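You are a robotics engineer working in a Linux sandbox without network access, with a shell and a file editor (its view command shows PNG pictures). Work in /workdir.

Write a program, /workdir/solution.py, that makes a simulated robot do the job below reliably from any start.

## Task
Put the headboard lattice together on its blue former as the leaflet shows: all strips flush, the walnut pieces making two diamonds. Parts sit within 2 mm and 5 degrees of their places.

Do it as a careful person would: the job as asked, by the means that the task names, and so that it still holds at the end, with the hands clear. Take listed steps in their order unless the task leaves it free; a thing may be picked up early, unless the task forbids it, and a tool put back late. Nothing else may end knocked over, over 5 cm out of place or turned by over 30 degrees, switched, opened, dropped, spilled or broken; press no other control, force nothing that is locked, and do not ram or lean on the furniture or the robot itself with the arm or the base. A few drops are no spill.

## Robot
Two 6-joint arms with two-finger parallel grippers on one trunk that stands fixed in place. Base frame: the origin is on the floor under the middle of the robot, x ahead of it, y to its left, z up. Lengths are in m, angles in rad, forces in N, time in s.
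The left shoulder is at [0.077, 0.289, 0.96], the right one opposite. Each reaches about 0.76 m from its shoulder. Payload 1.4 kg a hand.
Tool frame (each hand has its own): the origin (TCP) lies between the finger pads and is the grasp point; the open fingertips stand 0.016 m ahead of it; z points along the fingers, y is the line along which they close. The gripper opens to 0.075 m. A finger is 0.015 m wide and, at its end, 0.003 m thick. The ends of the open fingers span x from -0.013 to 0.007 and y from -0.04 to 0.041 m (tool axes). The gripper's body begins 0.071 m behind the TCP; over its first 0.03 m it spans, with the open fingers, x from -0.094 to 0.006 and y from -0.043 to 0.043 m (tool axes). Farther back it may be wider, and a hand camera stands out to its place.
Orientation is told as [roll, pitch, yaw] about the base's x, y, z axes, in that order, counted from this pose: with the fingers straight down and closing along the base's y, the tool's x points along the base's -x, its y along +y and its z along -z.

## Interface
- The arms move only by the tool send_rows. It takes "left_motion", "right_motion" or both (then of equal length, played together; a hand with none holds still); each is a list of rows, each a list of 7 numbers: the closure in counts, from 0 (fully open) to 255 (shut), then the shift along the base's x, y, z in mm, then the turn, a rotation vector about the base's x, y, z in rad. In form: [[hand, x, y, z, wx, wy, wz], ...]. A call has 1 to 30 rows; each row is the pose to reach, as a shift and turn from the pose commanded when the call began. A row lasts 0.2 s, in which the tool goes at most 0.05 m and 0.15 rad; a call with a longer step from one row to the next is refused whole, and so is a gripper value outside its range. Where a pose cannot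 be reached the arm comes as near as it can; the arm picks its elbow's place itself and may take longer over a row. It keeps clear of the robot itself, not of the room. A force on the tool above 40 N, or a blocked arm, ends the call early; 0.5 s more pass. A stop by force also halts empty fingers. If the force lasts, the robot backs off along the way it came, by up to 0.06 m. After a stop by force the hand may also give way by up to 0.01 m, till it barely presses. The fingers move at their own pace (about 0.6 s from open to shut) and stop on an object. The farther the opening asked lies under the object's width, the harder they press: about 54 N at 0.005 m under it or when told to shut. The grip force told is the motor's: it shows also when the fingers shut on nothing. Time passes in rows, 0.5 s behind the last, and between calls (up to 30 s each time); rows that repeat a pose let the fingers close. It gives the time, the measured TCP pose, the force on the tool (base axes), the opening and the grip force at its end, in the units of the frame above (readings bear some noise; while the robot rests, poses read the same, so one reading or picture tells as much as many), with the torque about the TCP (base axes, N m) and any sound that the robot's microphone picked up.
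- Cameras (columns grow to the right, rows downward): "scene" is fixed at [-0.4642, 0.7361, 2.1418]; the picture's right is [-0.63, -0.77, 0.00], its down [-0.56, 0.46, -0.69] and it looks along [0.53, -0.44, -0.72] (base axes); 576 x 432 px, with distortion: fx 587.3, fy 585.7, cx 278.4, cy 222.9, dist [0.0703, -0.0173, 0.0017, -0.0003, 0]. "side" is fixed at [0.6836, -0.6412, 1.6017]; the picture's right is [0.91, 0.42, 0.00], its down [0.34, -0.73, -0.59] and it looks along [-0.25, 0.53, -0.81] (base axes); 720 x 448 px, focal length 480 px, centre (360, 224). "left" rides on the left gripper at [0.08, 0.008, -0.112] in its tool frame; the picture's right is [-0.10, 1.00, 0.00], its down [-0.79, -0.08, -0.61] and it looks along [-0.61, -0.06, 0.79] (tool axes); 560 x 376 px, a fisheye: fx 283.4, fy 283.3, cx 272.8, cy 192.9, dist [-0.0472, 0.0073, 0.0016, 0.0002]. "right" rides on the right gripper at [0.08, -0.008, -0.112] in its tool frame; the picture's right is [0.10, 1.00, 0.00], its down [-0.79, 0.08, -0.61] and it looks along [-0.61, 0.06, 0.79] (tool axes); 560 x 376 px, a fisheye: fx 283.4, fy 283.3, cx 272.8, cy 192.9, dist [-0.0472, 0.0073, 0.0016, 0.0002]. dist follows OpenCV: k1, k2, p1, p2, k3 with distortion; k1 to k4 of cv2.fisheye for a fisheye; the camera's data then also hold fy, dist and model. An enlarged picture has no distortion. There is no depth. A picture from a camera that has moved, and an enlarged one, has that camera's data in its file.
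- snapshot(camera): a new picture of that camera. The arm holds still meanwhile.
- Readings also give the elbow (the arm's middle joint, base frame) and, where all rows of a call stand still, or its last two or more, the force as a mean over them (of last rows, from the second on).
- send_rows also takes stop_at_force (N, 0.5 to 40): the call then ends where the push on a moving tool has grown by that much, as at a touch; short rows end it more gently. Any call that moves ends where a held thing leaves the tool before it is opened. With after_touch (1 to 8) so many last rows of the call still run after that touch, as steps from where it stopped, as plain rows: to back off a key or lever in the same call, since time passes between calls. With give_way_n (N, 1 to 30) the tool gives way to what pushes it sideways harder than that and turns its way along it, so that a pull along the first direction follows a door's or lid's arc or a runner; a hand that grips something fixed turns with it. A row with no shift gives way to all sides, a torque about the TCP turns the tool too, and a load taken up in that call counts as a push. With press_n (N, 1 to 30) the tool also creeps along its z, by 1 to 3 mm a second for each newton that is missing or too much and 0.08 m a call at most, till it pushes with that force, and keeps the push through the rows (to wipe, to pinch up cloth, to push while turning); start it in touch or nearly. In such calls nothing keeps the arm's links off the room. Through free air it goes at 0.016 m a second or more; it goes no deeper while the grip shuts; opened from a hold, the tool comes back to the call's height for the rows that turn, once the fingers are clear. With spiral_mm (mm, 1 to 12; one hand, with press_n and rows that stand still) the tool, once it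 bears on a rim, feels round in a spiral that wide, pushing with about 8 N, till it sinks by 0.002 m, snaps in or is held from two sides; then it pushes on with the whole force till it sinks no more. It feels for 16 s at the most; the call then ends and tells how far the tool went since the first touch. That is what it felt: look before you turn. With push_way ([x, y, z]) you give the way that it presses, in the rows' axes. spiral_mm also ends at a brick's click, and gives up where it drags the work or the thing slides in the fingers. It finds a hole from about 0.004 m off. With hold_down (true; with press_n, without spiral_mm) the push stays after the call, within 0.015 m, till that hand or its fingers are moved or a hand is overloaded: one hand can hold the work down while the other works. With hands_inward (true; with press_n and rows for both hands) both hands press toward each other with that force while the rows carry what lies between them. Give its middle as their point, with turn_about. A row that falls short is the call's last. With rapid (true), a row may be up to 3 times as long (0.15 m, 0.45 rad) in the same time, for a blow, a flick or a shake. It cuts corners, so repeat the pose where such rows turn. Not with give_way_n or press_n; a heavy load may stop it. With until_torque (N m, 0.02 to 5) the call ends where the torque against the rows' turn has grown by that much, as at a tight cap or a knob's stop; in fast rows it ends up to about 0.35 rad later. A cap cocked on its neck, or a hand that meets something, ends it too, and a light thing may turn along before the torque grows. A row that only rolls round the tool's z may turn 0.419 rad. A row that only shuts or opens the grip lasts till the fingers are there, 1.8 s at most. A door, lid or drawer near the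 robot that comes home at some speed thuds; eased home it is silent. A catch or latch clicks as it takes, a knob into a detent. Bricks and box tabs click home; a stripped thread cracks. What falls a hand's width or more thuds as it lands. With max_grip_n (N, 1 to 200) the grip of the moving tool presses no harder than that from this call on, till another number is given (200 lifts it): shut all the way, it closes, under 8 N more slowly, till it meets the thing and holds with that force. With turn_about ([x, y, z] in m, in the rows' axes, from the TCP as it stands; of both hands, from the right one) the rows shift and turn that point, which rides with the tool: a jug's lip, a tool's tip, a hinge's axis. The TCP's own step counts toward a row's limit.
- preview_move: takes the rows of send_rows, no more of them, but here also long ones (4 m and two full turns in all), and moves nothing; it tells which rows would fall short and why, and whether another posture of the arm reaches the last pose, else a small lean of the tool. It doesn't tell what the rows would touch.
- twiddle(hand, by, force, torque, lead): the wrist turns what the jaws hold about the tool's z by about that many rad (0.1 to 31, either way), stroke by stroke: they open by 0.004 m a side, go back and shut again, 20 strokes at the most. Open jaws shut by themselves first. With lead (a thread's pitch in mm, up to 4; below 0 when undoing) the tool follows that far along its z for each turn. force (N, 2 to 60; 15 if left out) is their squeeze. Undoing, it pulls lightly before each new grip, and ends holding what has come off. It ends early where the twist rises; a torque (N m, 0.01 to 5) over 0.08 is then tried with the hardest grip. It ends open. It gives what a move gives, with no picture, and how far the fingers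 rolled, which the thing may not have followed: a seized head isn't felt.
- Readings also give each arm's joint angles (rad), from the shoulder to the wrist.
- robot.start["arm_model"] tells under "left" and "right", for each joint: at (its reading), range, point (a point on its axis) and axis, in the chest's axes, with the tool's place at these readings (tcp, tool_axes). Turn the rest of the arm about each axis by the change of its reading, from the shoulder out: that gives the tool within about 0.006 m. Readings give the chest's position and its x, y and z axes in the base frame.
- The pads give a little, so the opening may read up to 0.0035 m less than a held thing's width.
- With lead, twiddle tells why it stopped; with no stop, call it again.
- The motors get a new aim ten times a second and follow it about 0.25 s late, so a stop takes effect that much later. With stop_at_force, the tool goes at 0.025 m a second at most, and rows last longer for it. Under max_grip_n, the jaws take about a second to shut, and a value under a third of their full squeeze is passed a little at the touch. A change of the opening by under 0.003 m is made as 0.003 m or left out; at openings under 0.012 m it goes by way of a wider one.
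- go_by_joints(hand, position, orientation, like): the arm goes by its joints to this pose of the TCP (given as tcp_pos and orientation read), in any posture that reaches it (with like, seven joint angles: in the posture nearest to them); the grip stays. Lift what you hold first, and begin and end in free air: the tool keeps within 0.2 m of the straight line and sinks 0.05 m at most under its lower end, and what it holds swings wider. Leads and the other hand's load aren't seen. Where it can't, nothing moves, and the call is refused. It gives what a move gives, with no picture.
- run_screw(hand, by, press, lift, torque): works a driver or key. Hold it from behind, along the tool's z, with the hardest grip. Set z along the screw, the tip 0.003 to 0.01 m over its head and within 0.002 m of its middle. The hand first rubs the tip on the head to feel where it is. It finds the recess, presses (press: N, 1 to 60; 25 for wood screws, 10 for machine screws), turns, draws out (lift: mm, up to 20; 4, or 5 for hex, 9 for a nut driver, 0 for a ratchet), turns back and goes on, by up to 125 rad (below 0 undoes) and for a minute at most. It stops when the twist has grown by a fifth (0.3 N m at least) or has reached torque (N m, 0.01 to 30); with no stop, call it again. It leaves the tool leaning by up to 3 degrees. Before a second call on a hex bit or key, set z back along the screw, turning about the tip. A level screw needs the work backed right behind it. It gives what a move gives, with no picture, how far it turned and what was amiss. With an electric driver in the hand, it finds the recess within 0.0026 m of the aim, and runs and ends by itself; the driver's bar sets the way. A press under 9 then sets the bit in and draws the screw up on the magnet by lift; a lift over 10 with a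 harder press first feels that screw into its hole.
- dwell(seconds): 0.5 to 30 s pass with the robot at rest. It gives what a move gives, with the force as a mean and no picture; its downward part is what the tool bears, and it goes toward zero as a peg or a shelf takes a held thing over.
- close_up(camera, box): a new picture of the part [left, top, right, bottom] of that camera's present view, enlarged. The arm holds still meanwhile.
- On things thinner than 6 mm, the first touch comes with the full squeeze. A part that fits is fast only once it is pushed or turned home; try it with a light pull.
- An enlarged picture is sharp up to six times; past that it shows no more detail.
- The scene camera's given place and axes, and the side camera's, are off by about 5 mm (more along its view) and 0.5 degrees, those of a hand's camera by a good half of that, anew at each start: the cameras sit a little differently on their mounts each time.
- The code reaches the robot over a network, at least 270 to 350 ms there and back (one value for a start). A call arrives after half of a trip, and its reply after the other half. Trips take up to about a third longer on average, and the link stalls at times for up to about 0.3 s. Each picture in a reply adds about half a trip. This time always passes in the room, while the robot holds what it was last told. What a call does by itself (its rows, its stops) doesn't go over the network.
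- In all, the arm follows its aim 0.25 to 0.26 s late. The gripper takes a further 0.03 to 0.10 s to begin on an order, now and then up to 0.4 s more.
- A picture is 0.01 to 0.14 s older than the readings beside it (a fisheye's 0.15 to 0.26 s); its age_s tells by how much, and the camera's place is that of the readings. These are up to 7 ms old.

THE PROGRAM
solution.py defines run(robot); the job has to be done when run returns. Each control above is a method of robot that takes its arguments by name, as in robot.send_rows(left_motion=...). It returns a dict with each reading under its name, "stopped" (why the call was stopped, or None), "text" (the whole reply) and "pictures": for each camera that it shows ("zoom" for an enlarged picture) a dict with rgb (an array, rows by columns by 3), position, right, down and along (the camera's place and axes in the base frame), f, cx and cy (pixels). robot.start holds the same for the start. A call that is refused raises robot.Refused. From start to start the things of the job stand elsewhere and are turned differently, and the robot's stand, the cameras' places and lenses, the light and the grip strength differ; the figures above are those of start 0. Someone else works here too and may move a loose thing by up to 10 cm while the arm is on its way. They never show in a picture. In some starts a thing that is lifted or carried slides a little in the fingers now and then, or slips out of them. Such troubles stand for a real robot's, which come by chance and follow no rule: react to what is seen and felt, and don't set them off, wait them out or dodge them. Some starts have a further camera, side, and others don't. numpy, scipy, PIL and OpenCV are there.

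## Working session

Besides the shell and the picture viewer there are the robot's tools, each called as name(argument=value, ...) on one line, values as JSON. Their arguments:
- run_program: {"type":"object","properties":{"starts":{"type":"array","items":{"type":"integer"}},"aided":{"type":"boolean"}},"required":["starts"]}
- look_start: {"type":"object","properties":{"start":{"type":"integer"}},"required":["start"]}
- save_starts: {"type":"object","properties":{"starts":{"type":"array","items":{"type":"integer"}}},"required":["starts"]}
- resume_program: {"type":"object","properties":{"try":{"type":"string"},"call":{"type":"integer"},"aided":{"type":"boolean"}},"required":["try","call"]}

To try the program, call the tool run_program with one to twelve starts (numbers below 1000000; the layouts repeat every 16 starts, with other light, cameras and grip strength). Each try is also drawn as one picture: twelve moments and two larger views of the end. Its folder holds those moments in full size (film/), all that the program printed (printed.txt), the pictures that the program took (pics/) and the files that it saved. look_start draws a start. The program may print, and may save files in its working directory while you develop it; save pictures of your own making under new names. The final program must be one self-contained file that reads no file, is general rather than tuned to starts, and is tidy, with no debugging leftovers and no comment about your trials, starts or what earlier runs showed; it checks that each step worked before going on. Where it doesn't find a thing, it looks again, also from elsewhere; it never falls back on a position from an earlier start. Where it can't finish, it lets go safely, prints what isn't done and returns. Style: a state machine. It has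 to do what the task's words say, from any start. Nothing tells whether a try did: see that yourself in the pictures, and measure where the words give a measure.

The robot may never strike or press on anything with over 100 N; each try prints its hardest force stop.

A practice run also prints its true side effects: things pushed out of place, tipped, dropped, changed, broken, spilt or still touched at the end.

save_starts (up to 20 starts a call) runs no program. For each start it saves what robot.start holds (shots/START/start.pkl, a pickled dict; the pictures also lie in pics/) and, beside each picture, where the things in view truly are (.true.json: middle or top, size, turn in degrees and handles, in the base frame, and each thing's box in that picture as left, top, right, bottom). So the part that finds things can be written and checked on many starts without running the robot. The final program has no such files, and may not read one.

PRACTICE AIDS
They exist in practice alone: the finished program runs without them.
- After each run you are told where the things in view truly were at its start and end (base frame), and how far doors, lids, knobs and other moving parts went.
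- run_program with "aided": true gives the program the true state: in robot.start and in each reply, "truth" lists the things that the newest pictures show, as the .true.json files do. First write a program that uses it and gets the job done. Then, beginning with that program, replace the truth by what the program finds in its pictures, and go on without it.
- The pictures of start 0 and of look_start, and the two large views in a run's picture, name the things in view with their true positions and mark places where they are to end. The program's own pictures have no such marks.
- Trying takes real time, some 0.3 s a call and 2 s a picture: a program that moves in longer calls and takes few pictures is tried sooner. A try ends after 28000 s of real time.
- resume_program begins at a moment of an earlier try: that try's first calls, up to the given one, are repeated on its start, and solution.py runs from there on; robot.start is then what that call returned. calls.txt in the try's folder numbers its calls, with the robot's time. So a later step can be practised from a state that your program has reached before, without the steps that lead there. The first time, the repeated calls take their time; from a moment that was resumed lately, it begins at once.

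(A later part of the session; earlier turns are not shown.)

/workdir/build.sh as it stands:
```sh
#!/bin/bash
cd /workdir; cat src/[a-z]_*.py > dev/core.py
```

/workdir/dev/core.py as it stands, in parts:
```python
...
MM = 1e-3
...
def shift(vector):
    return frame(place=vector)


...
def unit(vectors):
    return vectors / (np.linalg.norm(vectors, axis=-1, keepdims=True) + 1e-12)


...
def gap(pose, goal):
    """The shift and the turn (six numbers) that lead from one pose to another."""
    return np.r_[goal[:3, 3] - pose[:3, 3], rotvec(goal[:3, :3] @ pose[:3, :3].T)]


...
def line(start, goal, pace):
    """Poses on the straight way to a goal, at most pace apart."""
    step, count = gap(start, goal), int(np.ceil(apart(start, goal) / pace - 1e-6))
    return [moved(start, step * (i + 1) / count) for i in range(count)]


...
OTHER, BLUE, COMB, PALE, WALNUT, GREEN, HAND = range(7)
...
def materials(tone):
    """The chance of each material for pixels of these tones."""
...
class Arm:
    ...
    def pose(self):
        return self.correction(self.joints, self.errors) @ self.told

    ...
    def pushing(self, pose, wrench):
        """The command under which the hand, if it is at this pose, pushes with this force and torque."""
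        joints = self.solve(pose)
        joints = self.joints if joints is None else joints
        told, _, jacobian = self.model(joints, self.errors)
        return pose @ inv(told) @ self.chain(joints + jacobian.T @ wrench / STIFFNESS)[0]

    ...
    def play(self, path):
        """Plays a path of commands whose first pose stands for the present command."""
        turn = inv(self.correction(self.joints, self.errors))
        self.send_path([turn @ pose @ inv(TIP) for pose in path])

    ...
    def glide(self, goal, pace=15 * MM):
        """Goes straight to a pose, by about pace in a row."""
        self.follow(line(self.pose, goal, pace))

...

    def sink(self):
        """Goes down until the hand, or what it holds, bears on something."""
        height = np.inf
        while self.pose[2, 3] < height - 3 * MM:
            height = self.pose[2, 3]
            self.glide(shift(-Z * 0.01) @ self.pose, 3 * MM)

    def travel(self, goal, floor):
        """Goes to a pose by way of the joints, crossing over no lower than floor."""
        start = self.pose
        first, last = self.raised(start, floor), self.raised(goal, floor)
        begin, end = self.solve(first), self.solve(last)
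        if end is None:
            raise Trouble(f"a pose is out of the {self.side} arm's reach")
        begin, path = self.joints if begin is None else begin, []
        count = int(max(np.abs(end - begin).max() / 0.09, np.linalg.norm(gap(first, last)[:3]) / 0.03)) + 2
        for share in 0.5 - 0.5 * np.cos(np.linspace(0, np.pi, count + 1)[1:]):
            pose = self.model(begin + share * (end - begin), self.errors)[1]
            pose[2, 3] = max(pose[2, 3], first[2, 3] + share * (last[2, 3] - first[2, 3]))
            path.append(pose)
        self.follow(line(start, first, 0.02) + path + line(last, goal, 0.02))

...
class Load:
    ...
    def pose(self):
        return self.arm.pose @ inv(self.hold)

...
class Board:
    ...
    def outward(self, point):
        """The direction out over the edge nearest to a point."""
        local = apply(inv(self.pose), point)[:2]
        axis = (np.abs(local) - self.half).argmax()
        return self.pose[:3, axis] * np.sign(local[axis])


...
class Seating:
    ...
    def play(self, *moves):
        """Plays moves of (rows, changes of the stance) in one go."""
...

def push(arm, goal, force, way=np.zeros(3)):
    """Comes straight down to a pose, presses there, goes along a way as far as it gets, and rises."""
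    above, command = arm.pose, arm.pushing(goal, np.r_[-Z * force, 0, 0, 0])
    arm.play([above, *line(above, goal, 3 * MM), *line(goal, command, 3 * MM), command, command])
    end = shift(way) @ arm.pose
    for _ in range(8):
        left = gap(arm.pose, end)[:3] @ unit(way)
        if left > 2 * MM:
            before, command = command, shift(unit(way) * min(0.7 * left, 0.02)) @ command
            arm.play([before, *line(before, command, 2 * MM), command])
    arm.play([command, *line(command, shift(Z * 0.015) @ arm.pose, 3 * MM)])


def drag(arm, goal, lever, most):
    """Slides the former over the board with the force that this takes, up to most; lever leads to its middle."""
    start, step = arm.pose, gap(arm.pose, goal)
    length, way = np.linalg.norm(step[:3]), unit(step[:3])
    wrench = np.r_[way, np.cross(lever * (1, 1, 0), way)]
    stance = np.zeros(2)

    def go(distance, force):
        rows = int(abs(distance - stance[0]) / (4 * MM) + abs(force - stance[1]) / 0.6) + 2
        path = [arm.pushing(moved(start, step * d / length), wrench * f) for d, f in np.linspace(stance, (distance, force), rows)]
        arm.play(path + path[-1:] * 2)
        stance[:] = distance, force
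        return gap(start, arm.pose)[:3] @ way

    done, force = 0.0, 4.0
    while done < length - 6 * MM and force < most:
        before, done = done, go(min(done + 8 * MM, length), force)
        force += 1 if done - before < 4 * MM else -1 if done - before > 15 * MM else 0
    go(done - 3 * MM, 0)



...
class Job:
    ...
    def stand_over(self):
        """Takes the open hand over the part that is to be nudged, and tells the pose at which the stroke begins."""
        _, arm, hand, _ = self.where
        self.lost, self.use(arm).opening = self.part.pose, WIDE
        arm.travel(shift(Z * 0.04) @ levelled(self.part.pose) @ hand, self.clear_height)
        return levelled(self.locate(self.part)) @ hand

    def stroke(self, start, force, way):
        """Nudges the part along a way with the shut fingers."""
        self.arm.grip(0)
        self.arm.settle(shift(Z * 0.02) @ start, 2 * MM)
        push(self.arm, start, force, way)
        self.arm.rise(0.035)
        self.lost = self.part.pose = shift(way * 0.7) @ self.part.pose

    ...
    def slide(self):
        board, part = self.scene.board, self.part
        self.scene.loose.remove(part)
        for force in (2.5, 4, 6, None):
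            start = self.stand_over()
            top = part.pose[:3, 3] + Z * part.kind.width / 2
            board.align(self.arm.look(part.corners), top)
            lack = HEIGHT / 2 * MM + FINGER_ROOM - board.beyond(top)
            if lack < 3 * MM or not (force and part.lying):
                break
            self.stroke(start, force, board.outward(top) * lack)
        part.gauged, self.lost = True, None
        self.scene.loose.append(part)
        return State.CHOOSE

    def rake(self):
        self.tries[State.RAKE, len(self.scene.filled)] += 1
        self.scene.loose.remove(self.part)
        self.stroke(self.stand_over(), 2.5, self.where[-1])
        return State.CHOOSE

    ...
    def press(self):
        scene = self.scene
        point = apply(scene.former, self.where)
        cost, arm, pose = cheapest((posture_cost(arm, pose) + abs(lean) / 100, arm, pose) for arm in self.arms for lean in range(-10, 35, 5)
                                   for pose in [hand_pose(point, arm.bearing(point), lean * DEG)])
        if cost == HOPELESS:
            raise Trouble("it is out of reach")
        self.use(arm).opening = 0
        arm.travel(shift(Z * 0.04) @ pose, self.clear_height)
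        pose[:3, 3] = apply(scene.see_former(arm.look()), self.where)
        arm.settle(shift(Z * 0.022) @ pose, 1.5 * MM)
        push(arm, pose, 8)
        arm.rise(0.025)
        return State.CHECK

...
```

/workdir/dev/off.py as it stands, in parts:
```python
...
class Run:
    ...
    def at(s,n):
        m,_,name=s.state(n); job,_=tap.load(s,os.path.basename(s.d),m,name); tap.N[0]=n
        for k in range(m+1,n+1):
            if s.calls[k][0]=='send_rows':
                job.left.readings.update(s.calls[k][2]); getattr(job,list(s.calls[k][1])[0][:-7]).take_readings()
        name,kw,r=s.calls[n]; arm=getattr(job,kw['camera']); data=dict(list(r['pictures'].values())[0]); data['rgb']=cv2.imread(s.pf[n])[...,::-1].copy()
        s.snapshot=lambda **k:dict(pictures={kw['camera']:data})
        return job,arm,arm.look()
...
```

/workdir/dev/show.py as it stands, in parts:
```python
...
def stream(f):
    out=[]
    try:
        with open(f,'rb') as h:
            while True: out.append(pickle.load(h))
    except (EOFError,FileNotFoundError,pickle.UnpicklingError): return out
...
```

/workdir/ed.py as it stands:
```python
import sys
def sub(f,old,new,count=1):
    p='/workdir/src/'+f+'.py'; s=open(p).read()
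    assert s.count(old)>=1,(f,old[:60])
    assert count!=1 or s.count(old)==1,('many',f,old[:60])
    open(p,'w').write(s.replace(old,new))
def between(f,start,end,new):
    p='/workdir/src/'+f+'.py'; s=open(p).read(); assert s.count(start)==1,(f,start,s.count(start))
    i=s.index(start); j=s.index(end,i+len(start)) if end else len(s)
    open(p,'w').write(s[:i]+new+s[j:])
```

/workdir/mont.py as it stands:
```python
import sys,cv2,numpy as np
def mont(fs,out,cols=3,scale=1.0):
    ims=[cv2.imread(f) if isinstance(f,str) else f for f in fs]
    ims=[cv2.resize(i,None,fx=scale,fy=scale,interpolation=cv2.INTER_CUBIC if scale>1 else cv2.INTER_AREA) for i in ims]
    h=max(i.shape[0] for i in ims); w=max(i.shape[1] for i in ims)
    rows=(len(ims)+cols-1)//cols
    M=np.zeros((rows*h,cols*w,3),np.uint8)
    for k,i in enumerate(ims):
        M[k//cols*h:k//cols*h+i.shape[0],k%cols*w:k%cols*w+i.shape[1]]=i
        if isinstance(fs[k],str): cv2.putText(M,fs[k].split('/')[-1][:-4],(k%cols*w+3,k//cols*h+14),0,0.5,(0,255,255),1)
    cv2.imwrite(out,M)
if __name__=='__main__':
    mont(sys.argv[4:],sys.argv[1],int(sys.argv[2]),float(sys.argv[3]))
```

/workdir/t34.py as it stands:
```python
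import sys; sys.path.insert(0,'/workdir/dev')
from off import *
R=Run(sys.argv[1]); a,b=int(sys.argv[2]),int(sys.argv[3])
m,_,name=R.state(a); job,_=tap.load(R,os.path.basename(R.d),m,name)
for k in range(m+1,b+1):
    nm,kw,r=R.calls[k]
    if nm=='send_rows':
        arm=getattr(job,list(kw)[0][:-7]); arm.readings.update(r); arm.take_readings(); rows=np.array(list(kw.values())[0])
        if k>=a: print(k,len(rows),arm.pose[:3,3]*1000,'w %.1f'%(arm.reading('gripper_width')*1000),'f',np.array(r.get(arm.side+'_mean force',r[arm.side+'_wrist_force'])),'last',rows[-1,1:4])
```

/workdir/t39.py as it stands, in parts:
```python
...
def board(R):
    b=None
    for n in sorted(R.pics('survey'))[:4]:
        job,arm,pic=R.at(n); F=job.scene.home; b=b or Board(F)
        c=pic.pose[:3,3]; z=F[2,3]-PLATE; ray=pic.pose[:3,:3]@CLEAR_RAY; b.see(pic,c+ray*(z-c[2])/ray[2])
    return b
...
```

```bash
cd /workdir; grep -v found runs/043_start49/out.txt | sed 's/  */ /g' | cut -c1-140; python t34.py 043:49 510 545 | cut -c1-120
```

```text
#509 SLIDE left t0
#512 part q 0.74 -0.9 1.6 1.0 | 0.3 1.7 -0.8 
#513 edge 15.6 -> 11.5
#524 part q 0.77 0.6 2.3 3.2 | -0.0 0.5 -0.5 
#525 edge 12.9 -> 13.1
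#538 part q 0.78 0.8 1.2 3.4 | -0.4 -0.1 -0.3 
#539 edge 13.2 -> 14.5
#547 part q 0.71 -0.7 -2.7 1.8 | -0.4 0.2 -2.1 
#548 edge 15.1 -> 13.2
#548 CHOOSE 4.5s walnut piece [501 -368 736 y-4 up-0.0] along 26 dir [ 0.2 1. -0. ]
#548 PICK right t1289
#550 part q 0.69 0.9 -0.0 0.5 | 0.6 -0.8 -1.7 
#552 part q 0.75 -0.9 2.1 0.2 | 0.1 0.2 4.0 
#556 took w 18.8 -2.2 0.0 0.3 | -0.0 -0.3 0.0
#558 HAND_OVER right t1310
#561 part q 0.85 0.7 -2.0 -1.9 | -1.2 1.2 -3.0 
#564 part q 0.86 0.6 -0.2 0.3 | -0.1 -0.0 -0.6 
#567 took w 7.2 0.7 0.0 -0.7 | 0.0 0.4 0.0
510 29 [262.4 469.  957.1] w 74.8 f [ 0.  -0.3 -0.1] last [-229.2  499.9  146.2]
511 15 [ 498.2 -367.5  788.4] w 75.2 f [-0.2 -0.5  0.9] last [ 238.6   93.5 -173.7]
514 2 [ 498.2 -367.9  785.6] w 0.0 f [-1.1 -0.   0.2] last [0. 0. 0.]
515 6 [ 499.1 -366.3  764.9] w 0.0 f [ 0.5 -0.1 -0.2] last [  1.5   1.9 -24.2]
516 2 [ 500.3 -366.5  762.7] w 0.0 f [0.6 0.4 0.3] last [ 0.4  0.3 -3.4]
517 13 [ 498.1 -365.   736.8] w 0.0 f [-1.8 -0.2  2.4] last [ -4.4   1.  -28.2]
518 4 [ 497.8 -366.5  736.8] w 0.0 f [-0.6  0.7  2.6] last [ 0.3 -4.6  0. ]
519 3 [ 497.6 -367.8  736.8] w 0.0 f [-4.9  2.1  1.8] last [ 0.2 -3.6  0. ]
520 3 [ 497.6 -372.   736.8] w 0.0 f [-1.6  0.6  2.5] last [ 0.2 -2.7  0. ]
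521 6 [ 495.9 -369.9  742.2] w 0.0 f [ 3.  -0.5 -0.5] last [ 1.2  4.1 17.3]
522 6 [ 495.5 -369.   777. ] w 0.0 f [ 0.1 -0.8 -0.7] last [-0.2  0.1 35.1]
523 9 [ 500.9 -370.6  788.9] w 75.2 f [-1.9  0.7  1. ] last [ 3.7 -1.5  4.3]
526 2 [ 499.9 -370.8  785.9] w 0.0 f [ 0.1 -0.2  0. ] last [0. 0. 0.]
527 6 [ 500.6 -370.2  763.2] w 0.0 f [0.  0.  0.2] last [  0.7   3.3 -26.7]
528 2 [ 501.4 -368.2  759.1] w 0.0 f [-4.5 -0.6  0.7] last [-0.3  2.8 -4. ]
529 14 [ 498.8 -365.8  736.8] w 0.0 f [-2.  -0.2  4.2] last [ -6.7   1.8 -31. ]
530 3 [ 498.8 -367.1  736.8] w 0.0 f [-1.3 -0.2  4.5] last [ 0.2 -3.4  0. ]
531 3 [ 498.6 -368.1  736.8] w 0.0 f [-1.9  1.7  4. ] last [ 0.2 -2.5  0. ]
532 2 [ 498.6 -368.3  736.8] w 0.0 f [-0.8  2.6  4. ] last [ 0.1 -1.8  0. ]
533 2 [ 498.3 -368.6  736.4] w 0.0 f [-5.4  1.7  5. ] last [ 0.1 -1.7  0. ]
534 2 [ 498.8 -370.4  737. ] w 0.0 f [1.6 0.6 2.5] last [ 0.1 -1.5  0. ]
535 9 [ 495.6 -368.8  742.6] w 0.0 f [-0.2  0.9 -0.6] last [ 3.4  6.4 23.9]
536 6 [ 497.4 -368.2  778.4] w 0.0 f [-1.1 -1.2 -0.6] last [-0.2  0.1 35.1]
537 9 [ 502.8 -370.9  789.6] w 75.2 f [-0.3 -0.5  0.6] last [ 2.6 -2.3  0.7]
540 2 [ 503.1 -371.6  788.6] w 0.0 f [0.3 0.1 0.1] last [0. 0. 0.]
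541 7 [ 500.  -367.4  756.5] w 0.0 f [ 0.1  0.4 -0.5] last [ -1.4   4.1 -30.6]
542 16 [ 500.  -367.6  736.3] w 0.0 f [ 1.6 -0.4  7.6] last [ -6.9   1.7 -35.3]
543 3 [ 499.9 -369.1  736.4] w 0.0 f [0.3 0.5 6.2] last [ 0.2 -2.4  0. ]
544 11 [ 498.5 -368.6  745.3] w 0.0 f [-0.6 -0.2 -0.4] last [ 6.5 -1.1 30.2]
545 6 [ 498.8 -367.8  779.3] w 0.0 f [ 0.3 -0.5 -1. ] last [-0.2  0.  35.2]
```

resume_program(try="042_start61", call=427)

```text
start 61: the program ran to its end; ended at 1318 s after 138 calls; force stops 0; side effects: la brace3 is still touched; picture: runs/044_start61/film.png
truly, at the start (base frame, m): long lattice strip middle [0.359, -0.309, 0.749], turned 89.0 degrees; long lattice strip middle [0.391, -0.1, 0.749], turned -90.0 degrees; long lattice strip middle [0.432, -0.1, 0.749], turned -90.0 degrees; short lattice strip middle [0.5, 0.116, 0.749], turned -90.0 degrees; short lattice strip middle [0.5, 0.156, 0.749], turned -90.0 degrees; short lattice strip middle [0.5, 0.196, 0.749], turned -90.0 degrees; short lattice strip middle [0.53, 0.241, 0.749], turned -88.0 degrees; short lattice strip middle [0.5, 0.276, 0.749], turned -90.0 degrees; walnut diagonal middle [0.44, -0.316, 0.749], turned 0.0 degrees; walnut diagonal middle [0.506, -0.348, 0.749], turned -169.0 degrees; walnut diagonal middle [0.43, -0.419, 0.749], turned -174.0 degrees; walnut diagonal middle [0.51, -0.472, 0.734], turned 2.0 degrees; walnut diagonal middle [0.584, -0.375, 0.749], turned -78.0 degrees; walnut diagonal middle [0.653, -0.351, 0.749], turned 136.0 degrees; walnut diagonal middle [0.66, -0.46, 0.743], turned 81.0 degrees; walnut diagonal middle [0.56, -0.436, 0.749], turned 0.0 degrees
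truly, at the end (base frame, m): long lattice strip middle [0.565, -0.1, 0.774], turned 90.0 degrees; long lattice strip middle [0.425, -0.099, 0.774], turned -90.0 degrees; long lattice strip middle [0.495, -0.099, 0.774], turned -90.0 degrees; short lattice strip middle [0.495, -0.169, 0.774], turned -90.0 degrees; short lattice strip middle [0.495, -0.24, 0.774], turned -90.0 degrees; short lattice strip middle [0.495, -0.029, 0.774], turned -90.0 degrees; short lattice strip middle [0.495, -0.1, 0.774], turned -90.0 degrees; short lattice strip middle [0.496, 0.041, 0.774], turned -90.0 degrees; walnut diagonal middle [0.459, -0.135, 0.774], turned 45.0 degrees; walnut diagonal middle [0.46, -0.064, 0.774], turned -46.0 degrees; walnut diagonal middle [0.46, 0.006, 0.774], turned -135.0 degrees; walnut diagonal middle [0.445, -0.009, 0.832], turned 135.0 degrees; walnut diagonal middle [0.529, -0.204, 0.774], turned 46.0 degrees; walnut diagonal middle [0.529, -0.065, 0.774], turned -135.0 degrees; walnut diagonal middle [0.66, -0.464, 0.742], turned 81.0 degrees; walnut diagonal middle [0.459, -0.204, 0.774], turned -46.0 degrees
Could not pick a part up: the walnut piece is not in the fingers
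```

```bash
cd /workdir; grep -v found runs/044_start61/out.txt | sed 's/  */ /g' | cut -c1-140; python t34.py 044:61 428 468 | cut -c1-120; python dev/show.py 044:61 4 0.55 0 - $(grep -E " edge " runs/044_start61/out.txt | cut -c2-4 | head -8)
```

```text
#427 SLIDE right t0
#429 part q 0.70 0.1 -3.3 -3.3 | -0.3 -1.6 3.3 
#430 edge 8.2 -> 9.3
#440 part q 0.59 -1.7 -3.7 5.7 | -0.7 0.4 1.8 
#441 edge 9.7 -> 9.1
#450 part q 0.62 -1.9 -3.4 6.3 | -0.2 -0.3 1.6 
#451 edge 9.0 -> 9.1
#462 part q 0.66 -4.3 -5.1 5.1 | 0.3 -0.4 2.5 
#463 edge 10.2 -> 9.0
#463 CHOOSE 5.4s walnut piece [508 -473 758 y3 up-0.0] along -26 dir [ 0.3 0.9 -0. ]
#463 PICK right t1096
#465 part q 0.79 -4.5 -0.9 1.5 | -0.3 0.2 -0.3 
#468 part q 0.71 -0.5 3.8 -1.2 | -0.3 0.4 -1.2 
#472 TROUBLE in pick : the walnut piece is not in the fingers
#472 RECOVER right t1117
#474 SURVEY right t1120
#476 SLIDE right t1125
#478 part q 0.67 1.3 1.6 -0.1 | -0.7 -0.1 -1.0 
#479 edge 8.3 -> 12.5
#491 part q 0.67 1.5 1.2 4.7 | -0.3 -0.2 -0.4 
#492 edge 11.6 -> 13.2
#504 part q 0.64 -0.7 0.1 1.4 | -0.1 0.1 -0.1 
#505 edge 15.2 -> 13.3
#522 part q 0.71 0.8 -0.0 4.2 | -0.1 -0.3 0.2 
#523 edge 12.4 -> 14.5
#523 CHOOSE 5.7s walnut piece [521 -473 733 y3 up-0.0] along -26 dir [ 0.6 0.8 -0. ]
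#523 PICK right t1214
#525 part q 0.86 -0.0 0.3 -0.3 | -0.4 0.3 0.1 
#527 part q 0.91 -0.1 0.1 -0.9 | -0.4 0.1 -0.1 
#531 took w 18.7 -3.6 0.0 3.1 | 0.0 -1.1 0.0
#533 HAND_OVER right t1238
#537 part q 0.78 -5.6 -4.2 -1.7 | -0.4 -0.0 -0.3 
#540 part q 0.67 1.9 -0.1 3.3 | 0.0 -0.2 0.3 
#543 took w 7.0 0.7 0.0 0.5 | 0.0 -0.0 0.0
#547 LAY_DOWN left t1273 walnut piece at x 35, y -35
#555 CHOOSE 0.3s walnut piece [451 -4 794 y136 up1.0] along 0 dir [-0.4 0. -0.9]
#555 PICK right t1300
#557 part q 0.78 4.8 -0.1 6.2 | -1.3 -7.9 0.6 
#560 part q 0.72 -0.5 0.5 2.6 | -1.1 0.5 0.0 
#563 took w 6.6 -0.7 0.0 -0.6 | -0.0 0.3 0.0
428 21 [ 514.9 -467.6  795. ] w 74.8 f [-0.4  0.9  0.2] last [ -17.5 -395.7  -12. ]
431 2 [ 514.3 -468.   792.1] w 0.0 f [-2.   0.8  0.1] last [0. 0. 0.]
432 5 [ 515.9 -471.5  771.4] w 0.0 f [0.5 0.1 0.1] last [ -0.1  -3.7 -22. ]
433 2 [ 514.5 -471.5  768.5] w 0.0 f [-1.5  0.7 -0.6] last [-1.5 -0.2 -1.3]
434 13 [ 509.4 -470.5  743. ] w 0.0 f [-2.8  1.1  0.3] last [ -5.1   2.1 -26.5]
435 5 [ 509.  -476.   741.7] w 0.0 f [-1.7  0.4  0.4] last [-0.3 -6.  -0.2]
436 3 [ 509.6 -477.4  741.3] w 0.0 f [-1.6  0.2  0.9] last [-0.1 -2.2 -0.1]
437 5 [ 507.1 -477.4  750.8] w 0.0 f [ 2.7 -0.5 -1.4] last [-0.1  0.9 14.6]
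438 6 [ 507.2 -475.6  783.3] w 0.0 f [-5.4  2.5 -0.2] last [ 0.2 -0.1 35. ]
439 9 [ 516.1 -479.5  800.8] w 74.8 f [0.3 0.3 0.3] last [ 6.8 -2.   6.2]
442 2 [ 515.1 -479.3  798.1] w 0.0 f [-0.5 -0.1 -0.1] last [0. 0. 0.]
443 6 [ 513.2 -472.2  774.4] w 0.0 f [-6.1  2.1 -0.4] last [ -2.    7.2 -24.1]
444 14 [ 507.9 -470.1  742.7] w 0.0 f [-1.2  0.5  0.9] last [ -7.7   3.5 -33.3]
445 5 [ 507.2 -474.2  741. ] w 0.0 f [ 4.6 -0.9  0.2] last [-0.3 -6.2 -0.2]
446 3 [ 506.6 -477.4  740.3] w 0.0 f [-1.3  0.8 -0.1] last [-0.2 -3.4 -0.1]
447 5 [ 504.3 -476.5  746.2] w 0.0 f [-0.4  0.4 -0.4] last [ 0.9  1.9 14.7]
448 6 [ 504.4 -476.1  781.8] w 0.0 f [ 0.6 -0.1 -0.2] last [ 0.2 -0.1 35. ]
449 9 [ 514.9 -480.1  805.3] w 74.6 f [ 1.5 -1.1  1.2] last [ 8.  -2.1 11.5]
452 2 [ 513.4 -477.9  800.7] w 0.0 f [-1.2  0.6 -0.1] last [0. 0. 0.]
453 6 [ 514.2 -474.6  780.6] w 0.0 f [-1.2  0.  -0.1] last [ -2.1   5.9 -23.3]
454 2 [ 508.8 -472.1  774.4] w 0.0 f [-1.1  0.5  0.5] last [-2.8  2.6 -3.2]
455 2 [ 512.6 -472.2  777.6] w 0.0 f [ 4.5 -3.  -0.8] last [2.4 0.1 2.8]
456 17 [ 502.4 -466.7  739.8] w 0.0 f [-1.2  0.7  1.4] last [-11.8   4.9 -39.2]
457 5 [ 501.7 -469.4  740.2] w 0.0 f [-0.9  0.4  1.6] last [-0.3 -6.3 -0.2]
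458 4 [ 501.1 -475.2  740.5] w 0.0 f [-1.3  2.   0.7] last [-0.2 -4.4 -0.2]
459 7 [ 498.3 -472.   748.5] w 0.0 f [-1.2  1.1 -0.1] last [ 0.4  4.1 17.9]
460 6 [ 497.4 -472.6  782.8] w 0.0 f [-0.2  0.7 -0.5] last [ 0.2 -0.1 35.1]
461 8 [ 513.2 -478.5  804.5] w 75.0 f [-0.7 -0.4  0.6] last [13.2 -5.5 13.6]
464 9 [ 490.1 -471.8  798.5] w 27.3 f [-0.9  0.   1.1] last [-23.8   5.8  -8.9]
466 5 [ 481.4 -471.6  778.9] w 27.3 f [ 2.1 -0.4 -0.2] last [ -8.8  -0.3 -16.1]
467 2 [ 479.3 -471.6  777.5] w 27.3 f [ 0.4 -1.  -0.3] last [ 0.2 -0.5  3.6]
```

View /workdir/v/a.png

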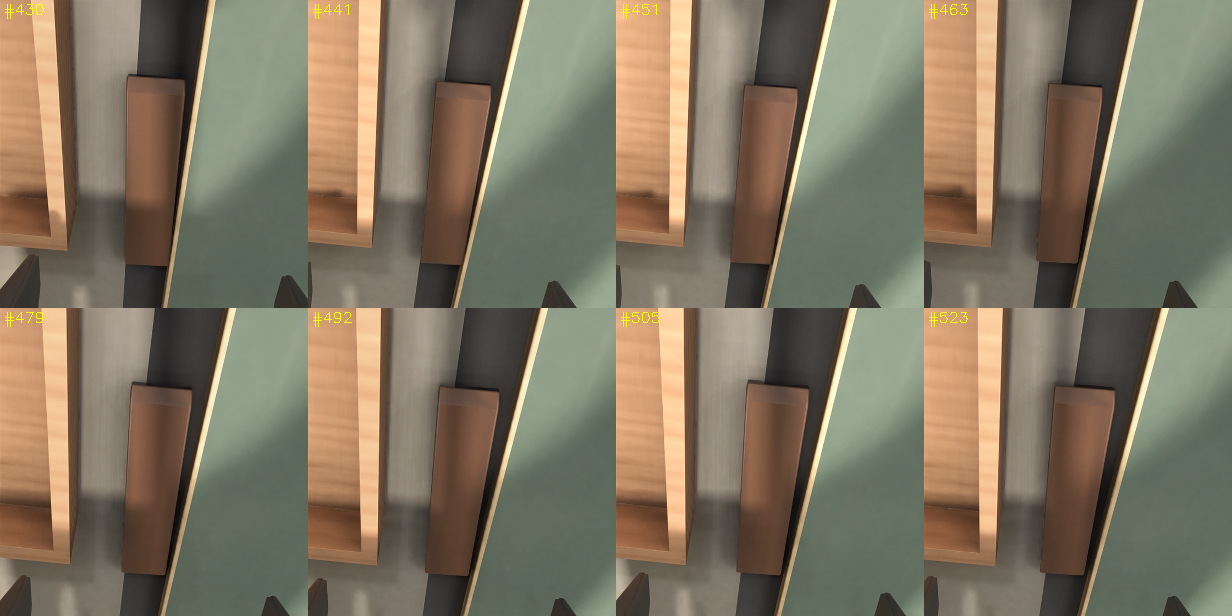

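```bash
cd /workdir && python t34.py 044:61 480 523 | cut -c1-120; cat > /tmp/e4.py <<'EOF'
from ed import *
between('d_arm', "    def sink(self)", "    def travel(self", '''    def sink(self):
        """Goes down until the hand, or what it holds, bears on something."""
        height = np.inf
        while self.pose[2, 3] < height - 3 * MM:
            height = self.pose[2, 3]
            self.glide(shift(-Z * 7 * MM) @ self.pose, 3 * MM)

''')
between('g_seat', "def push(arm", "def drag(arm", '''def push(arm, goal, force, way=np.zeros(3)):
    """Comes down at a pose until it bears, presses harder by a force, goes along a way as far as it gets, and rises."""
    arm.glide(shift(Z * 4 * MM) @ goal, 3 * MM)
    arm.sink()
    start, command = arm.pose, arm.pushing(arm.pose, np.r_[-Z * force, 0, 0, 0])
    arm.play([start, *line(start, command, 3 * MM), command, command])
    for _ in range(8):
        left = gap(arm.pose, shift(way) @ start)[:3] @ unit(way)
        if left > 2 * MM:
            before, command = command, shift(unit(way) * min(0.7 * left, 0.02)) @ command
            arm.play([before, *line(before, command, 2 * MM), command])
    arm.play([command, *line(command, shift(Z * 0.025) @ arm.pose, 3 * MM)])


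''')
sub('i_job', "for force in (2.5, 4, 6, None):", "for force in (0.5, 2, 4, None):")
sub('i_job', "self.stroke(start, force, board.outward(top) * lack)", "self.stroke(start, force, board.outward(top) * (lack + 5 * MM))")
sub('i_job', "self.stand_over(), 2.5, self.where", "self.stand_over(), 0, self.where")
sub('i_job', "push(arm, pose, 8)", "push(arm, pose, 6)")
sub('i_job', "shift(way * 0.7) @ self.part.pose", "shift(way * 0.6) @ self.part.pose")
EOF
PYTHONPATH=. python /tmp/e4.py && ./build.sh; sed -i 's/choose seat/choose hand_over/' dev/resume.txt
```

```text
480 2 [ 518.8 -472.2  786.6] w 0.0 f [-1.5  0.6  0.1] last [0. 0. 0.]
481 6 [ 520.  -473.7  760.4] w 0.0 f [-1.2 -0.4 -0.5] last [  1.5  -0.4 -26.5]
482 13 [ 519.8 -472.   740.4] w 0.0 f [0.4 0.2 2.8] last [ -6.3   3.9 -28.6]
483 3 [ 519.3 -474.3  740.9] w 0.0 f [ 3.6 -1.1  3.1] last [-0.2 -3.8 -0.2]
484 3 [ 519.1 -474.5  740.3] w 0.0 f [-2.   1.   3.5] last [-0.1 -2.2 -0.1]
485 3 [ 519.3 -474.7  740.4] w 0.0 f [-1.   1.5  3.3] last [-0.1 -2.1 -0.1]
486 2 [ 519.4 -475.   740.4] w 0.0 f [-1.8  0.7  3.1] last [-0.1 -1.9 -0.1]
487 2 [ 519.5 -475.5  740.5] w 0.0 f [-1.3  1.9  2.9] last [-0.1 -1.7 -0.1]
488 9 [ 517.8 -472.9  747.8] w 0.0 f [-1.4  0.7 -0.3] last [ 6.   6.  24.1]
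489 6 [ 517.6 -473.1  782.4] w 0.0 f [ 0.1 -0.2 -0.5] last [ 0.2 -0.1 35.1]
490 9 [ 523.3 -476.4  788. ] w 74.8 f [-1.4  0.9  0.4] last [ 2.6 -3.1 -2.7]
493 2 [ 523.2 -476.3  788. ] w 0.0 f [-0.5  0.3  0.1] last [0. 0. 0.]
494 6 [ 520.6 -474.8  760.5] w 0.0 f [-1.4 -0.3 -0.3] last [ -1.5   4.5 -28.9]
495 2 [ 521.4 -472.2  758.5] w 0.0 f [-0.2  0.5  0.3] last [ 1.   3.  -1.5]
496 15 [ 521.9 -469.7  740.2] w 0.0 f [ 1.8 -1.   5.5] last [-10.    4.5 -32.7]
497 3 [ 521.3 -471.7  740.1] w 0.0 f [-1.2  0.7  5.5] last [-0.2 -3.3 -0.1]
498 2 [ 521.2 -471.9  740.1] w 0.0 f [-1.3  0.7  6.3] last [-0.1 -1.9 -0.1]
499 2 [ 521.2 -472.2  740.2] w 0.0 f [-2.3  1.   5.2] last [-0.1 -1.8 -0.1]
500 2 [ 521.1 -472.5  740.2] w 0.0 f [-1.2  1.2  5.8] last [-0.1 -1.6 -0.1]
501 11 [ 518.9 -468.3  745.2] w 0.0 f [-0.3 -0.8 -1. ] last [10.1  3.9 29.8]
502 6 [ 520.5 -469.6  781.3] w 0.0 f [ 0.  -0.2 -0.5] last [ 0.1 -0.1 35.1]
503 9 [ 521.4 -473.8  785.6] w 74.6 f [ 4.2 -1.8 -0.1] last [ 0.9 -5.2 -2.8]
506 2 [ 520.6 -473.1  781.9] w 0.0 f [ 0.7 -0.4 -0.1] last [0. 0. 0.]
507 5 [ 522.2 -476.   762.1] w 0.0 f [-2.6  1.1  0.6] last [  0.4  -0.7 -22.9]
508 2 [ 522.5 -474.9  761.1] w 0.0 f [-0.3  0.3  0.8] last [-1.3  2.2 -3.3]
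509 2 [ 520.2 -474.1  756.8] w 0.0 f [-0.1 -0.2  0.1] last [-1.5  1.1 -2.2]
510 2 [ 519.9 -473.8  757.1] w 0.0 f [-0.4 -0.2  0.5] last [0.8 0.3 2. ]
511 18 [ 519.7 -473.8  740.2] w 0.0 f [-0.1  0.1  6.6] last [-14.    5.7 -38. ]
512 3 [ 519.4 -474.6  739.9] w 0.0 f [-1.4 -0.2  6. ] last [-0.1 -3.3 -0.1]
513 3 [ 519.4 -475.   740. ] w 0.0 f [-2.2  1.3  6. ] last [-0.1 -2.7 -0.1]
514 3 [ 519.5 -475.1  740.2] w 0.0 f [-2.3  1.1  6.4] last [-0.1 -2.5 -0.1]
515 3 [ 519.3 -475.4  739.7] w 0.0 f [-2.4  1.4  6.5] last [-0.1 -2.4 -0.1]
516 3 [ 519.3 -475.7  739.9] w 0.0 f [-1.1  1.8  6. ] last [-0.1 -2.2 -0.1]
517 2 [ 519.2 -476.4  740. ] w 0.0 f [-1.9  2.2  6.2] last [-0.1 -2.  -0.1]
518 2 [ 519.2 -476.6  740. ] w 0.0 f [-1.5  2.5  6.9] last [-0.1 -1.5 -0.1]
519 14 [ 516.7 -474.9  749.3] w 0.0 f [-1.5  0.6 -2.6] last [13.7  7.6 36.4]
520 6 [ 518.1 -475.8  784.3] w 0.0 f [ 0.3  0.5 -0.1] last [ 0.2 -0.1 35.1]
521 9 [ 522.7 -478.9  787.5] w 74.8 f [0.5 0.  0.5] last [ 2.8 -0.8 -5.9]
```

resume_program(try="042_start61", call=427)

```text
start 61: the program ran to its end; ended at 1225 s after 99 calls; force stops 0; side effects: la brace3 is still touched; picture: runs/045_start61/film.png
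truly, at the start (base frame, m): long lattice strip middle [0.359, -0.309, 0.749], turned 89.0 degrees; long lattice strip middle [0.391, -0.1, 0.749], turned -90.0 degrees; long lattice strip middle [0.432, -0.1, 0.749], turned -90.0 degrees; short lattice strip middle [0.5, 0.116, 0.749], turned -90.0 degrees; short lattice strip middle [0.5, 0.156, 0.749], turned -90.0 degrees; short lattice strip middle [0.5, 0.196, 0.749], turned -90.0 degrees; short lattice strip middle [0.53, 0.241, 0.749], turned -88.0 degrees; short lattice strip middle [0.5, 0.276, 0.749], turned -90.0 degrees; walnut diagonal middle [0.44, -0.316, 0.749], turned 0.0 degrees; walnut diagonal middle [0.506, -0.348, 0.749], turned -169.0 degrees; walnut diagonal middle [0.43, -0.419, 0.749], turned -174.0 degrees; walnut diagonal middle [0.51, -0.472, 0.734], turned 2.0 degrees; walnut diagonal middle [0.584, -0.375, 0.749], turned -78.0 degrees; walnut diagonal middle [0.653, -0.351, 0.749], turned 136.0 degrees; walnut diagonal middle [0.66, -0.46, 0.743], turned 81.0 degrees; walnut diagonal middle [0.56, -0.436, 0.749], turned 0.0 degrees
truly, at the end (base frame, m): long lattice strip middle [0.565, -0.1, 0.774], turned 90.0 degrees; long lattice strip middle [0.425, -0.099, 0.774], turned -90.0 degrees; long lattice strip middle [0.495, -0.099, 0.774], turned -90.0 degrees; short lattice strip middle [0.495, -0.169, 0.774], turned -90.0 degrees; short lattice strip middle [0.495, -0.24, 0.774], turned -90.0 degrees; short lattice strip middle [0.495, -0.029, 0.774], turned -90.0 degrees; short lattice strip middle [0.495, -0.1, 0.774], turned -90.0 degrees; short lattice strip middle [0.496, 0.041, 0.774], turned -90.0 degrees; walnut diagonal middle [0.459, -0.135, 0.774], turned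 45.0 degrees; walnut diagonal middle [0.46, -0.064, 0.774], turned -46.0 degrees; walnut diagonal middle [0.46, 0.006, 0.774], turned -135.0 degrees; walnut diagonal middle [0.508, -0.476, 0.754], turned 2.0 degrees; walnut diagonal middle [0.529, -0.204, 0.774], turned 46.0 degrees; walnut diagonal middle [0.529, -0.065, 0.774], turned -135.0 degrees; walnut diagonal middle [0.66, -0.464, 0.742], turned 81.0 degrees; walnut diagonal middle [0.459, -0.204, 0.774], turned -46.0 degrees
Could not pick a part up: the walnut piece is not in the fingers
```

```bash
cd /workdir; grep -v found runs/045_start61/out.txt | sed 's/  */ /g' | cut -c1-140; python t34.py 045:61 428 485 | cut -c1-100
```

```text
#427 SLIDE right t0
#429 part q 0.72 0.3 -2.9 -3.2 | 0.0 -1.6 3.2 
#430 edge 8.1 -> 9.3
#443 part q 0.69 -5.3 -10.6 6.3 | 0.1 -0.9 5.4 
#444 edge 11.3 -> 9.0
#462 part q 0.68 -6.9 -8.9 6.8 | 0.1 -0.6 3.8 
#463 edge 10.8 -> 8.9
#484 part q 0.66 -7.5 -8.2 6.9 | -0.1 -0.6 2.9 
#485 edge 10.8 -> 8.8
#485 CHOOSE 4.3s walnut piece [499 -477 775 y5 up0.0] along -26 dir [ 0.4 0.9 -0. ]
#485 PICK right t1132
#487 part q 0.79 -5.8 -0.8 1.4 | -0.1 0.7 -0.1 
#490 part q 0.73 -1.5 2.9 -1.0 | -0.2 0.4 -1.1 
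#494 TROUBLE in pick : the walnut piece is not in the fingers
#494 RECOVER right t1152
#496 SURVEY right t1155
#498 SLIDE right t1161
#500 part q 0.68 -2.4 -0.7 -2.8 | -0.3 -0.5 2.0 
#501 edge 10.8 -> 14.7
#515 part q 0.73 4.5 5.1 4.2 | -0.6 -0.2 -2.2 
#516 edge 15.1 -> 16.8
#516 CHOOSE 9.9s walnut piece [524 -476 733 y4 up0.0] along -9 dir [ 0.4 0.9 -0. ]
#516 PICK right t1199
#518 part q 0.84 0.2 -0.1 -0.0 | -0.9 0.1 -0.1 
#520 part q 0.82 -0.2 0.1 0.0 | -0.3 0.1 0.1 
#524 took w 18.7 -0.2 0.0 0.1 | 0.0 -0.1 0.0
428 21 [ 515.9 -467.2  795.1] w 74.8 f [-0.4 -0.1  0.5] last [ -17.5 -395.7  -12. ]
431 2 [ 515.5 -467.7  794. ] w 0.0 f [-2.2  1.1  0.3] last [0. 0. 0.]
432 6 [ 514.1 -471.3  768.2] w 0.0 f [-1.7 -0.1  0.1] last [ -0.9  -3.8 -24.2]
433 6 [ 514.9 -472.3  752.9] w 0.0 f [-0.2  0.5  1.5] last [  0.4  -0.2 -14.6]
434 4 [ 516.6 -472.7  748.5] w 0.0 f [0.5 0.3 1. ] last [-0.  0. -7.]
435 4 [ 515.6 -472.5  740.7] w 0.0 f [-0.1  0.4  0.7] last [-0. -0. -7.]
436 4 [ 516.1 -471.9  740. ] w 0.0 f [-2.8  0.9  2.8] last [-0.  0. -7.]
437 3 [ 516.2 -471.7  739.8] w 0.0 f [ 0.7 -0.4  4.5] last [-0.8  0.3 -1.6]
438 6 [ 516.3 -476.   740.2] w 0.0 f [1.9 1.  2.9] last [-0.5 -9.7 -0.3]
439 5 [ 517.3 -485.7  740.6] w 0.0 f [-1.9  1.6  2.5] last [-0.3 -6.7 -0.2]
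440 10 [ 515.1 -485.   749.7] w 0.0 f [-0.3 -0.2 -0.8] last [ 2.9  1.2 27.2]
441 6 [ 515.  -485.3  784.4] w 0.0 f [-0.2 -0.1 -0.7] last [ 0.2 -0.1 35. ]
442 9 [ 518.9 -484.9  801.3] w 74.8 f [-1.1  0.3  0.2] last [-0.2  5.6  5.3]
445 2 [ 519.1 -484.6  800.7] w 0.0 f [ 0.7 -0.1  0.5] last [0. 0. 0.]
446 6 [ 507.2 -471.   773.6] w 0.0 f [ 1.4 -1.1  0.1] last [ -8.7  11.  -19.7]
447 3 [ 510.8 -472.5  779.4] w 0.0 f [ 6.2 -3.3 -1.6] last [ 2.8 -2.4  6.9]
448 6 [ 510.6 -473.8  771.1] w 0.0 f [ 0.7 -0.3  0.7] last [ -0.7  -1.  -14.7]
449 4 [ 510.4 -473.7  765.3] w 0.0 f [0.  1.  0.5] last [-0.  0. -7.]
450 4 [ 511.3 -473.9  757.5] w 0.0 f [-1.1  0.9  1.6] last [-0.1  0.  -7. ]
451 4 [ 511.2 -474.3  751.6] w 0.0 f [-0.4  0.1  1. ] last [-0.  0. -7.]
452 4 [ 510.7 -473.7  744.1] w 0.0 f [-0.9  0.  -0.1] last [-0.  0. -7.]
453 4 [ 510.4 -473.8  740.2] w 0.0 f [-2.1  0.5  2.1] last [-0.  0. -7.]
454 4 [ 511.7 -474.4  739.9] w 0.0 f [-1.8  1.   4.4] last [-0.  0. -7.]
455 5 [ 511.4 -474.5  739.6] w 0.0 f [-0.2  0.   7.2] last [-3.4  1.4 -6.4]
456 6 [ 511.  -476.6  739.5] w 0.0 f [-2.1  2.   6.7] last [-0.5 -9.7 -0.4]
457 6 [ 511.4 -479.1  740.3] w 0.0 f [ 3.8 -1.6  7.1] last [-0.4 -8.2 -0.3]
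458 5 [ 509.2 -494.2  732.5] w 0.0 f [-2.1  2.1  4.6] last [-0.3 -6.5 -0.2]
459 9 [ 506.6 -493.6  738.6] w 0.0 f [0.5 0.2 0.3] last [ 1.6  2.4 24.2]
460 6 [ 506.8 -493.6  774.5] w 0.0 f [ 1.3 -0.8  0.4] last [ 0.2 -0.1 35. ]
461 9 [ 513.7 -484.1  807.5] w 75.0 f [ 0.3 -0.5  0. ] last [ 3.7 11.6 26. ]
464 2 [ 512.7 -483.6  805.7] w 0.0 f [-0.9  0.4  0.1] last [0. 0. 0.]
465 5 [ 500.6 -475.1  786.2] w 0.0 f [ 1.2 -0.6  0.3] last [ -7.7   8.3 -14.8]
466 3 [ 506.  -476.   792.5] w 0.0 f [-1.3  0.5  0.3] last [ 4.1 -0.3  4.4]
467 2 [ 505.9 -475.6  792.1] w 0.0 f [ 0.5 -0.4  0. ] last [-1.1  0.6 -1.7]
468 7 [ 504.7 -475.5  777.1] w 0.0 f [ 0.4  0.3 -0.4] last [ -1.1   0.2 -17.3]
469 4 [ 505.8 -475.3  771.3] w 0.0 f [ 0.   0.5 -0.2] last [-0. -0. -7.]
470 4 [ 505.8 -475.2  766.1] w 0.0 f [ 0.1 -0.2  0.4] last [-0. -0. -7.]
471 4 [ 505.3 -476.1  758.1] w 0.0 f [-0.1  0.2  0.1] last [-0.  0. -7.]
472 4 [ 505.8 -475.9  751.2] w 0.0 f [ 0.  -0.4  0.7] last [-0.  0. -7.]
473 4 [ 506.4 -476.   743.6] w 0.0 f [0.1 0.7 0.4] last [-0.1  0.  -7. ]
474 4 [ 505.7 -476.   740.3] w 0.0 f [-0.7  0.2  2.2] last [-0.1  0.  -7. ]
475 4 [ 505.9 -476.   740. ] w 0.0 f [-1.9  0.9  4.9] last [-0. -0. -7.]
476 7 [ 505.5 -475.8  739.3] w 0.0 f [ 0.3 -0.3  9.8] last [ -7.    2.8 -12.4]
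477 6 [ 505.  -478.3  739.4] w 0.0 f [-1.7  1.4  8.7] last [ -0.5 -10.   -0.4]
478 6 [ 505.1 -479.7  739.3] w 0.0 f [-2.1  2.9  9.4] last [-0.4 -8.3 -0.3]
479 5 [ 505.1 -480.4  739.6] w 0.0 f [-1.   3.7  9.4] last [-0.3 -7.3 -0.3]
480 5 [ 505.  -494.8  732.4] w 0.0 f [-0.1  2.5  2.8] last [-0.3 -6.8 -0.3]
481 11 [ 503.1 -493.1  738.3] w 0.0 f [ 3.4 -1.9 -1.6] last [ 7.5  9.4 30.4]
482 6 [ 502.9 -492.5  772.1] w 0.0 f [ 0.1  0.3 -1. ] last [ 0.2 -0.1 35.1]
483 10 [ 507.2 -485.4  819.8] w 75.0 f [0.1 0.  0.5] last [ 2.1  8.9 38.1]
```

```bash
cd /workdir && cat > t47.py <<'EOF'
import sys; sys.path.insert(0,'dev')
from off import *
from mont import mont
ims=[]
for spec in sys.argv[1:]:
    r,n=spec.rsplit(':',1); R=Run(r); n=int(n)
    job,arm,pic=R.at(n)
    fs=[f for f in stream(R.d+'/fits.pkl') if f['n']==n and f['name']=='diag']; f=max(fs,key=lambda f:f['q'])
    im=pic.rgb[...,::-1].copy(); ch=materials(pic.tone)
    cls=np.dstack([ch[...,GREEN]*0+ch[...,PALE]*255,ch[...,COMB]*255+ch[...,GREEN]*80,ch[...,WALNUT]*255]).astype(np.uint8)
    for uv,g in zip(f['uv'],f['good']): cv2.circle(im,(int(uv[0]),int(uv[1])),2,(0,255,0) if g>.5 else (0,0,255),-1)
    w=ch[...,WALNUT]>.5; c=ch[...,COMB]>.5
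    print(spec,'z %.0f'%(f['pose'][2,3]*1000),'walnut tone',np.percentile(pic.tone[w,2],(5,50,95)).round(2).tolist(),'comb',np.percentile(pic.tone[c,2],(5,50,95)).round(2).tolist() if c.any() else '')
    ims+=[cv2.resize(im,None,fx=.7,fy=.7),cv2.resize(cls,None,fx=.7,fy=.7)]
mont(ims,'/workdir/v/a.png',4,1.0)
EOF
python t47.py 045:61:429 045:61:443 045:61:484 042:49:515 042:49:587 042:57:430
```

```text
045:61:429 z 738 walnut tone [3.65, 4.09, 4.44] comb [4.41, 4.83, 5.08]
045:61:443 z 755 walnut tone [3.69, 4.24, 4.49] comb [4.41, 4.86, 5.03]
045:61:484 z 775 walnut tone [3.73, 4.15, 4.5] comb [4.47, 4.93, 5.13]
042:49:515 z 735 walnut tone [3.81, 4.28, 4.72] comb [4.41, 5.39, 5.59]
042:49:587 z 737 walnut tone [4.12, 4.26, 4.6] comb [4.36, 4.95, 5.57]
042:57:430 z 734 walnut tone [3.69, 4.15, 4.47] comb [4.47, 4.87, 4.93]
```

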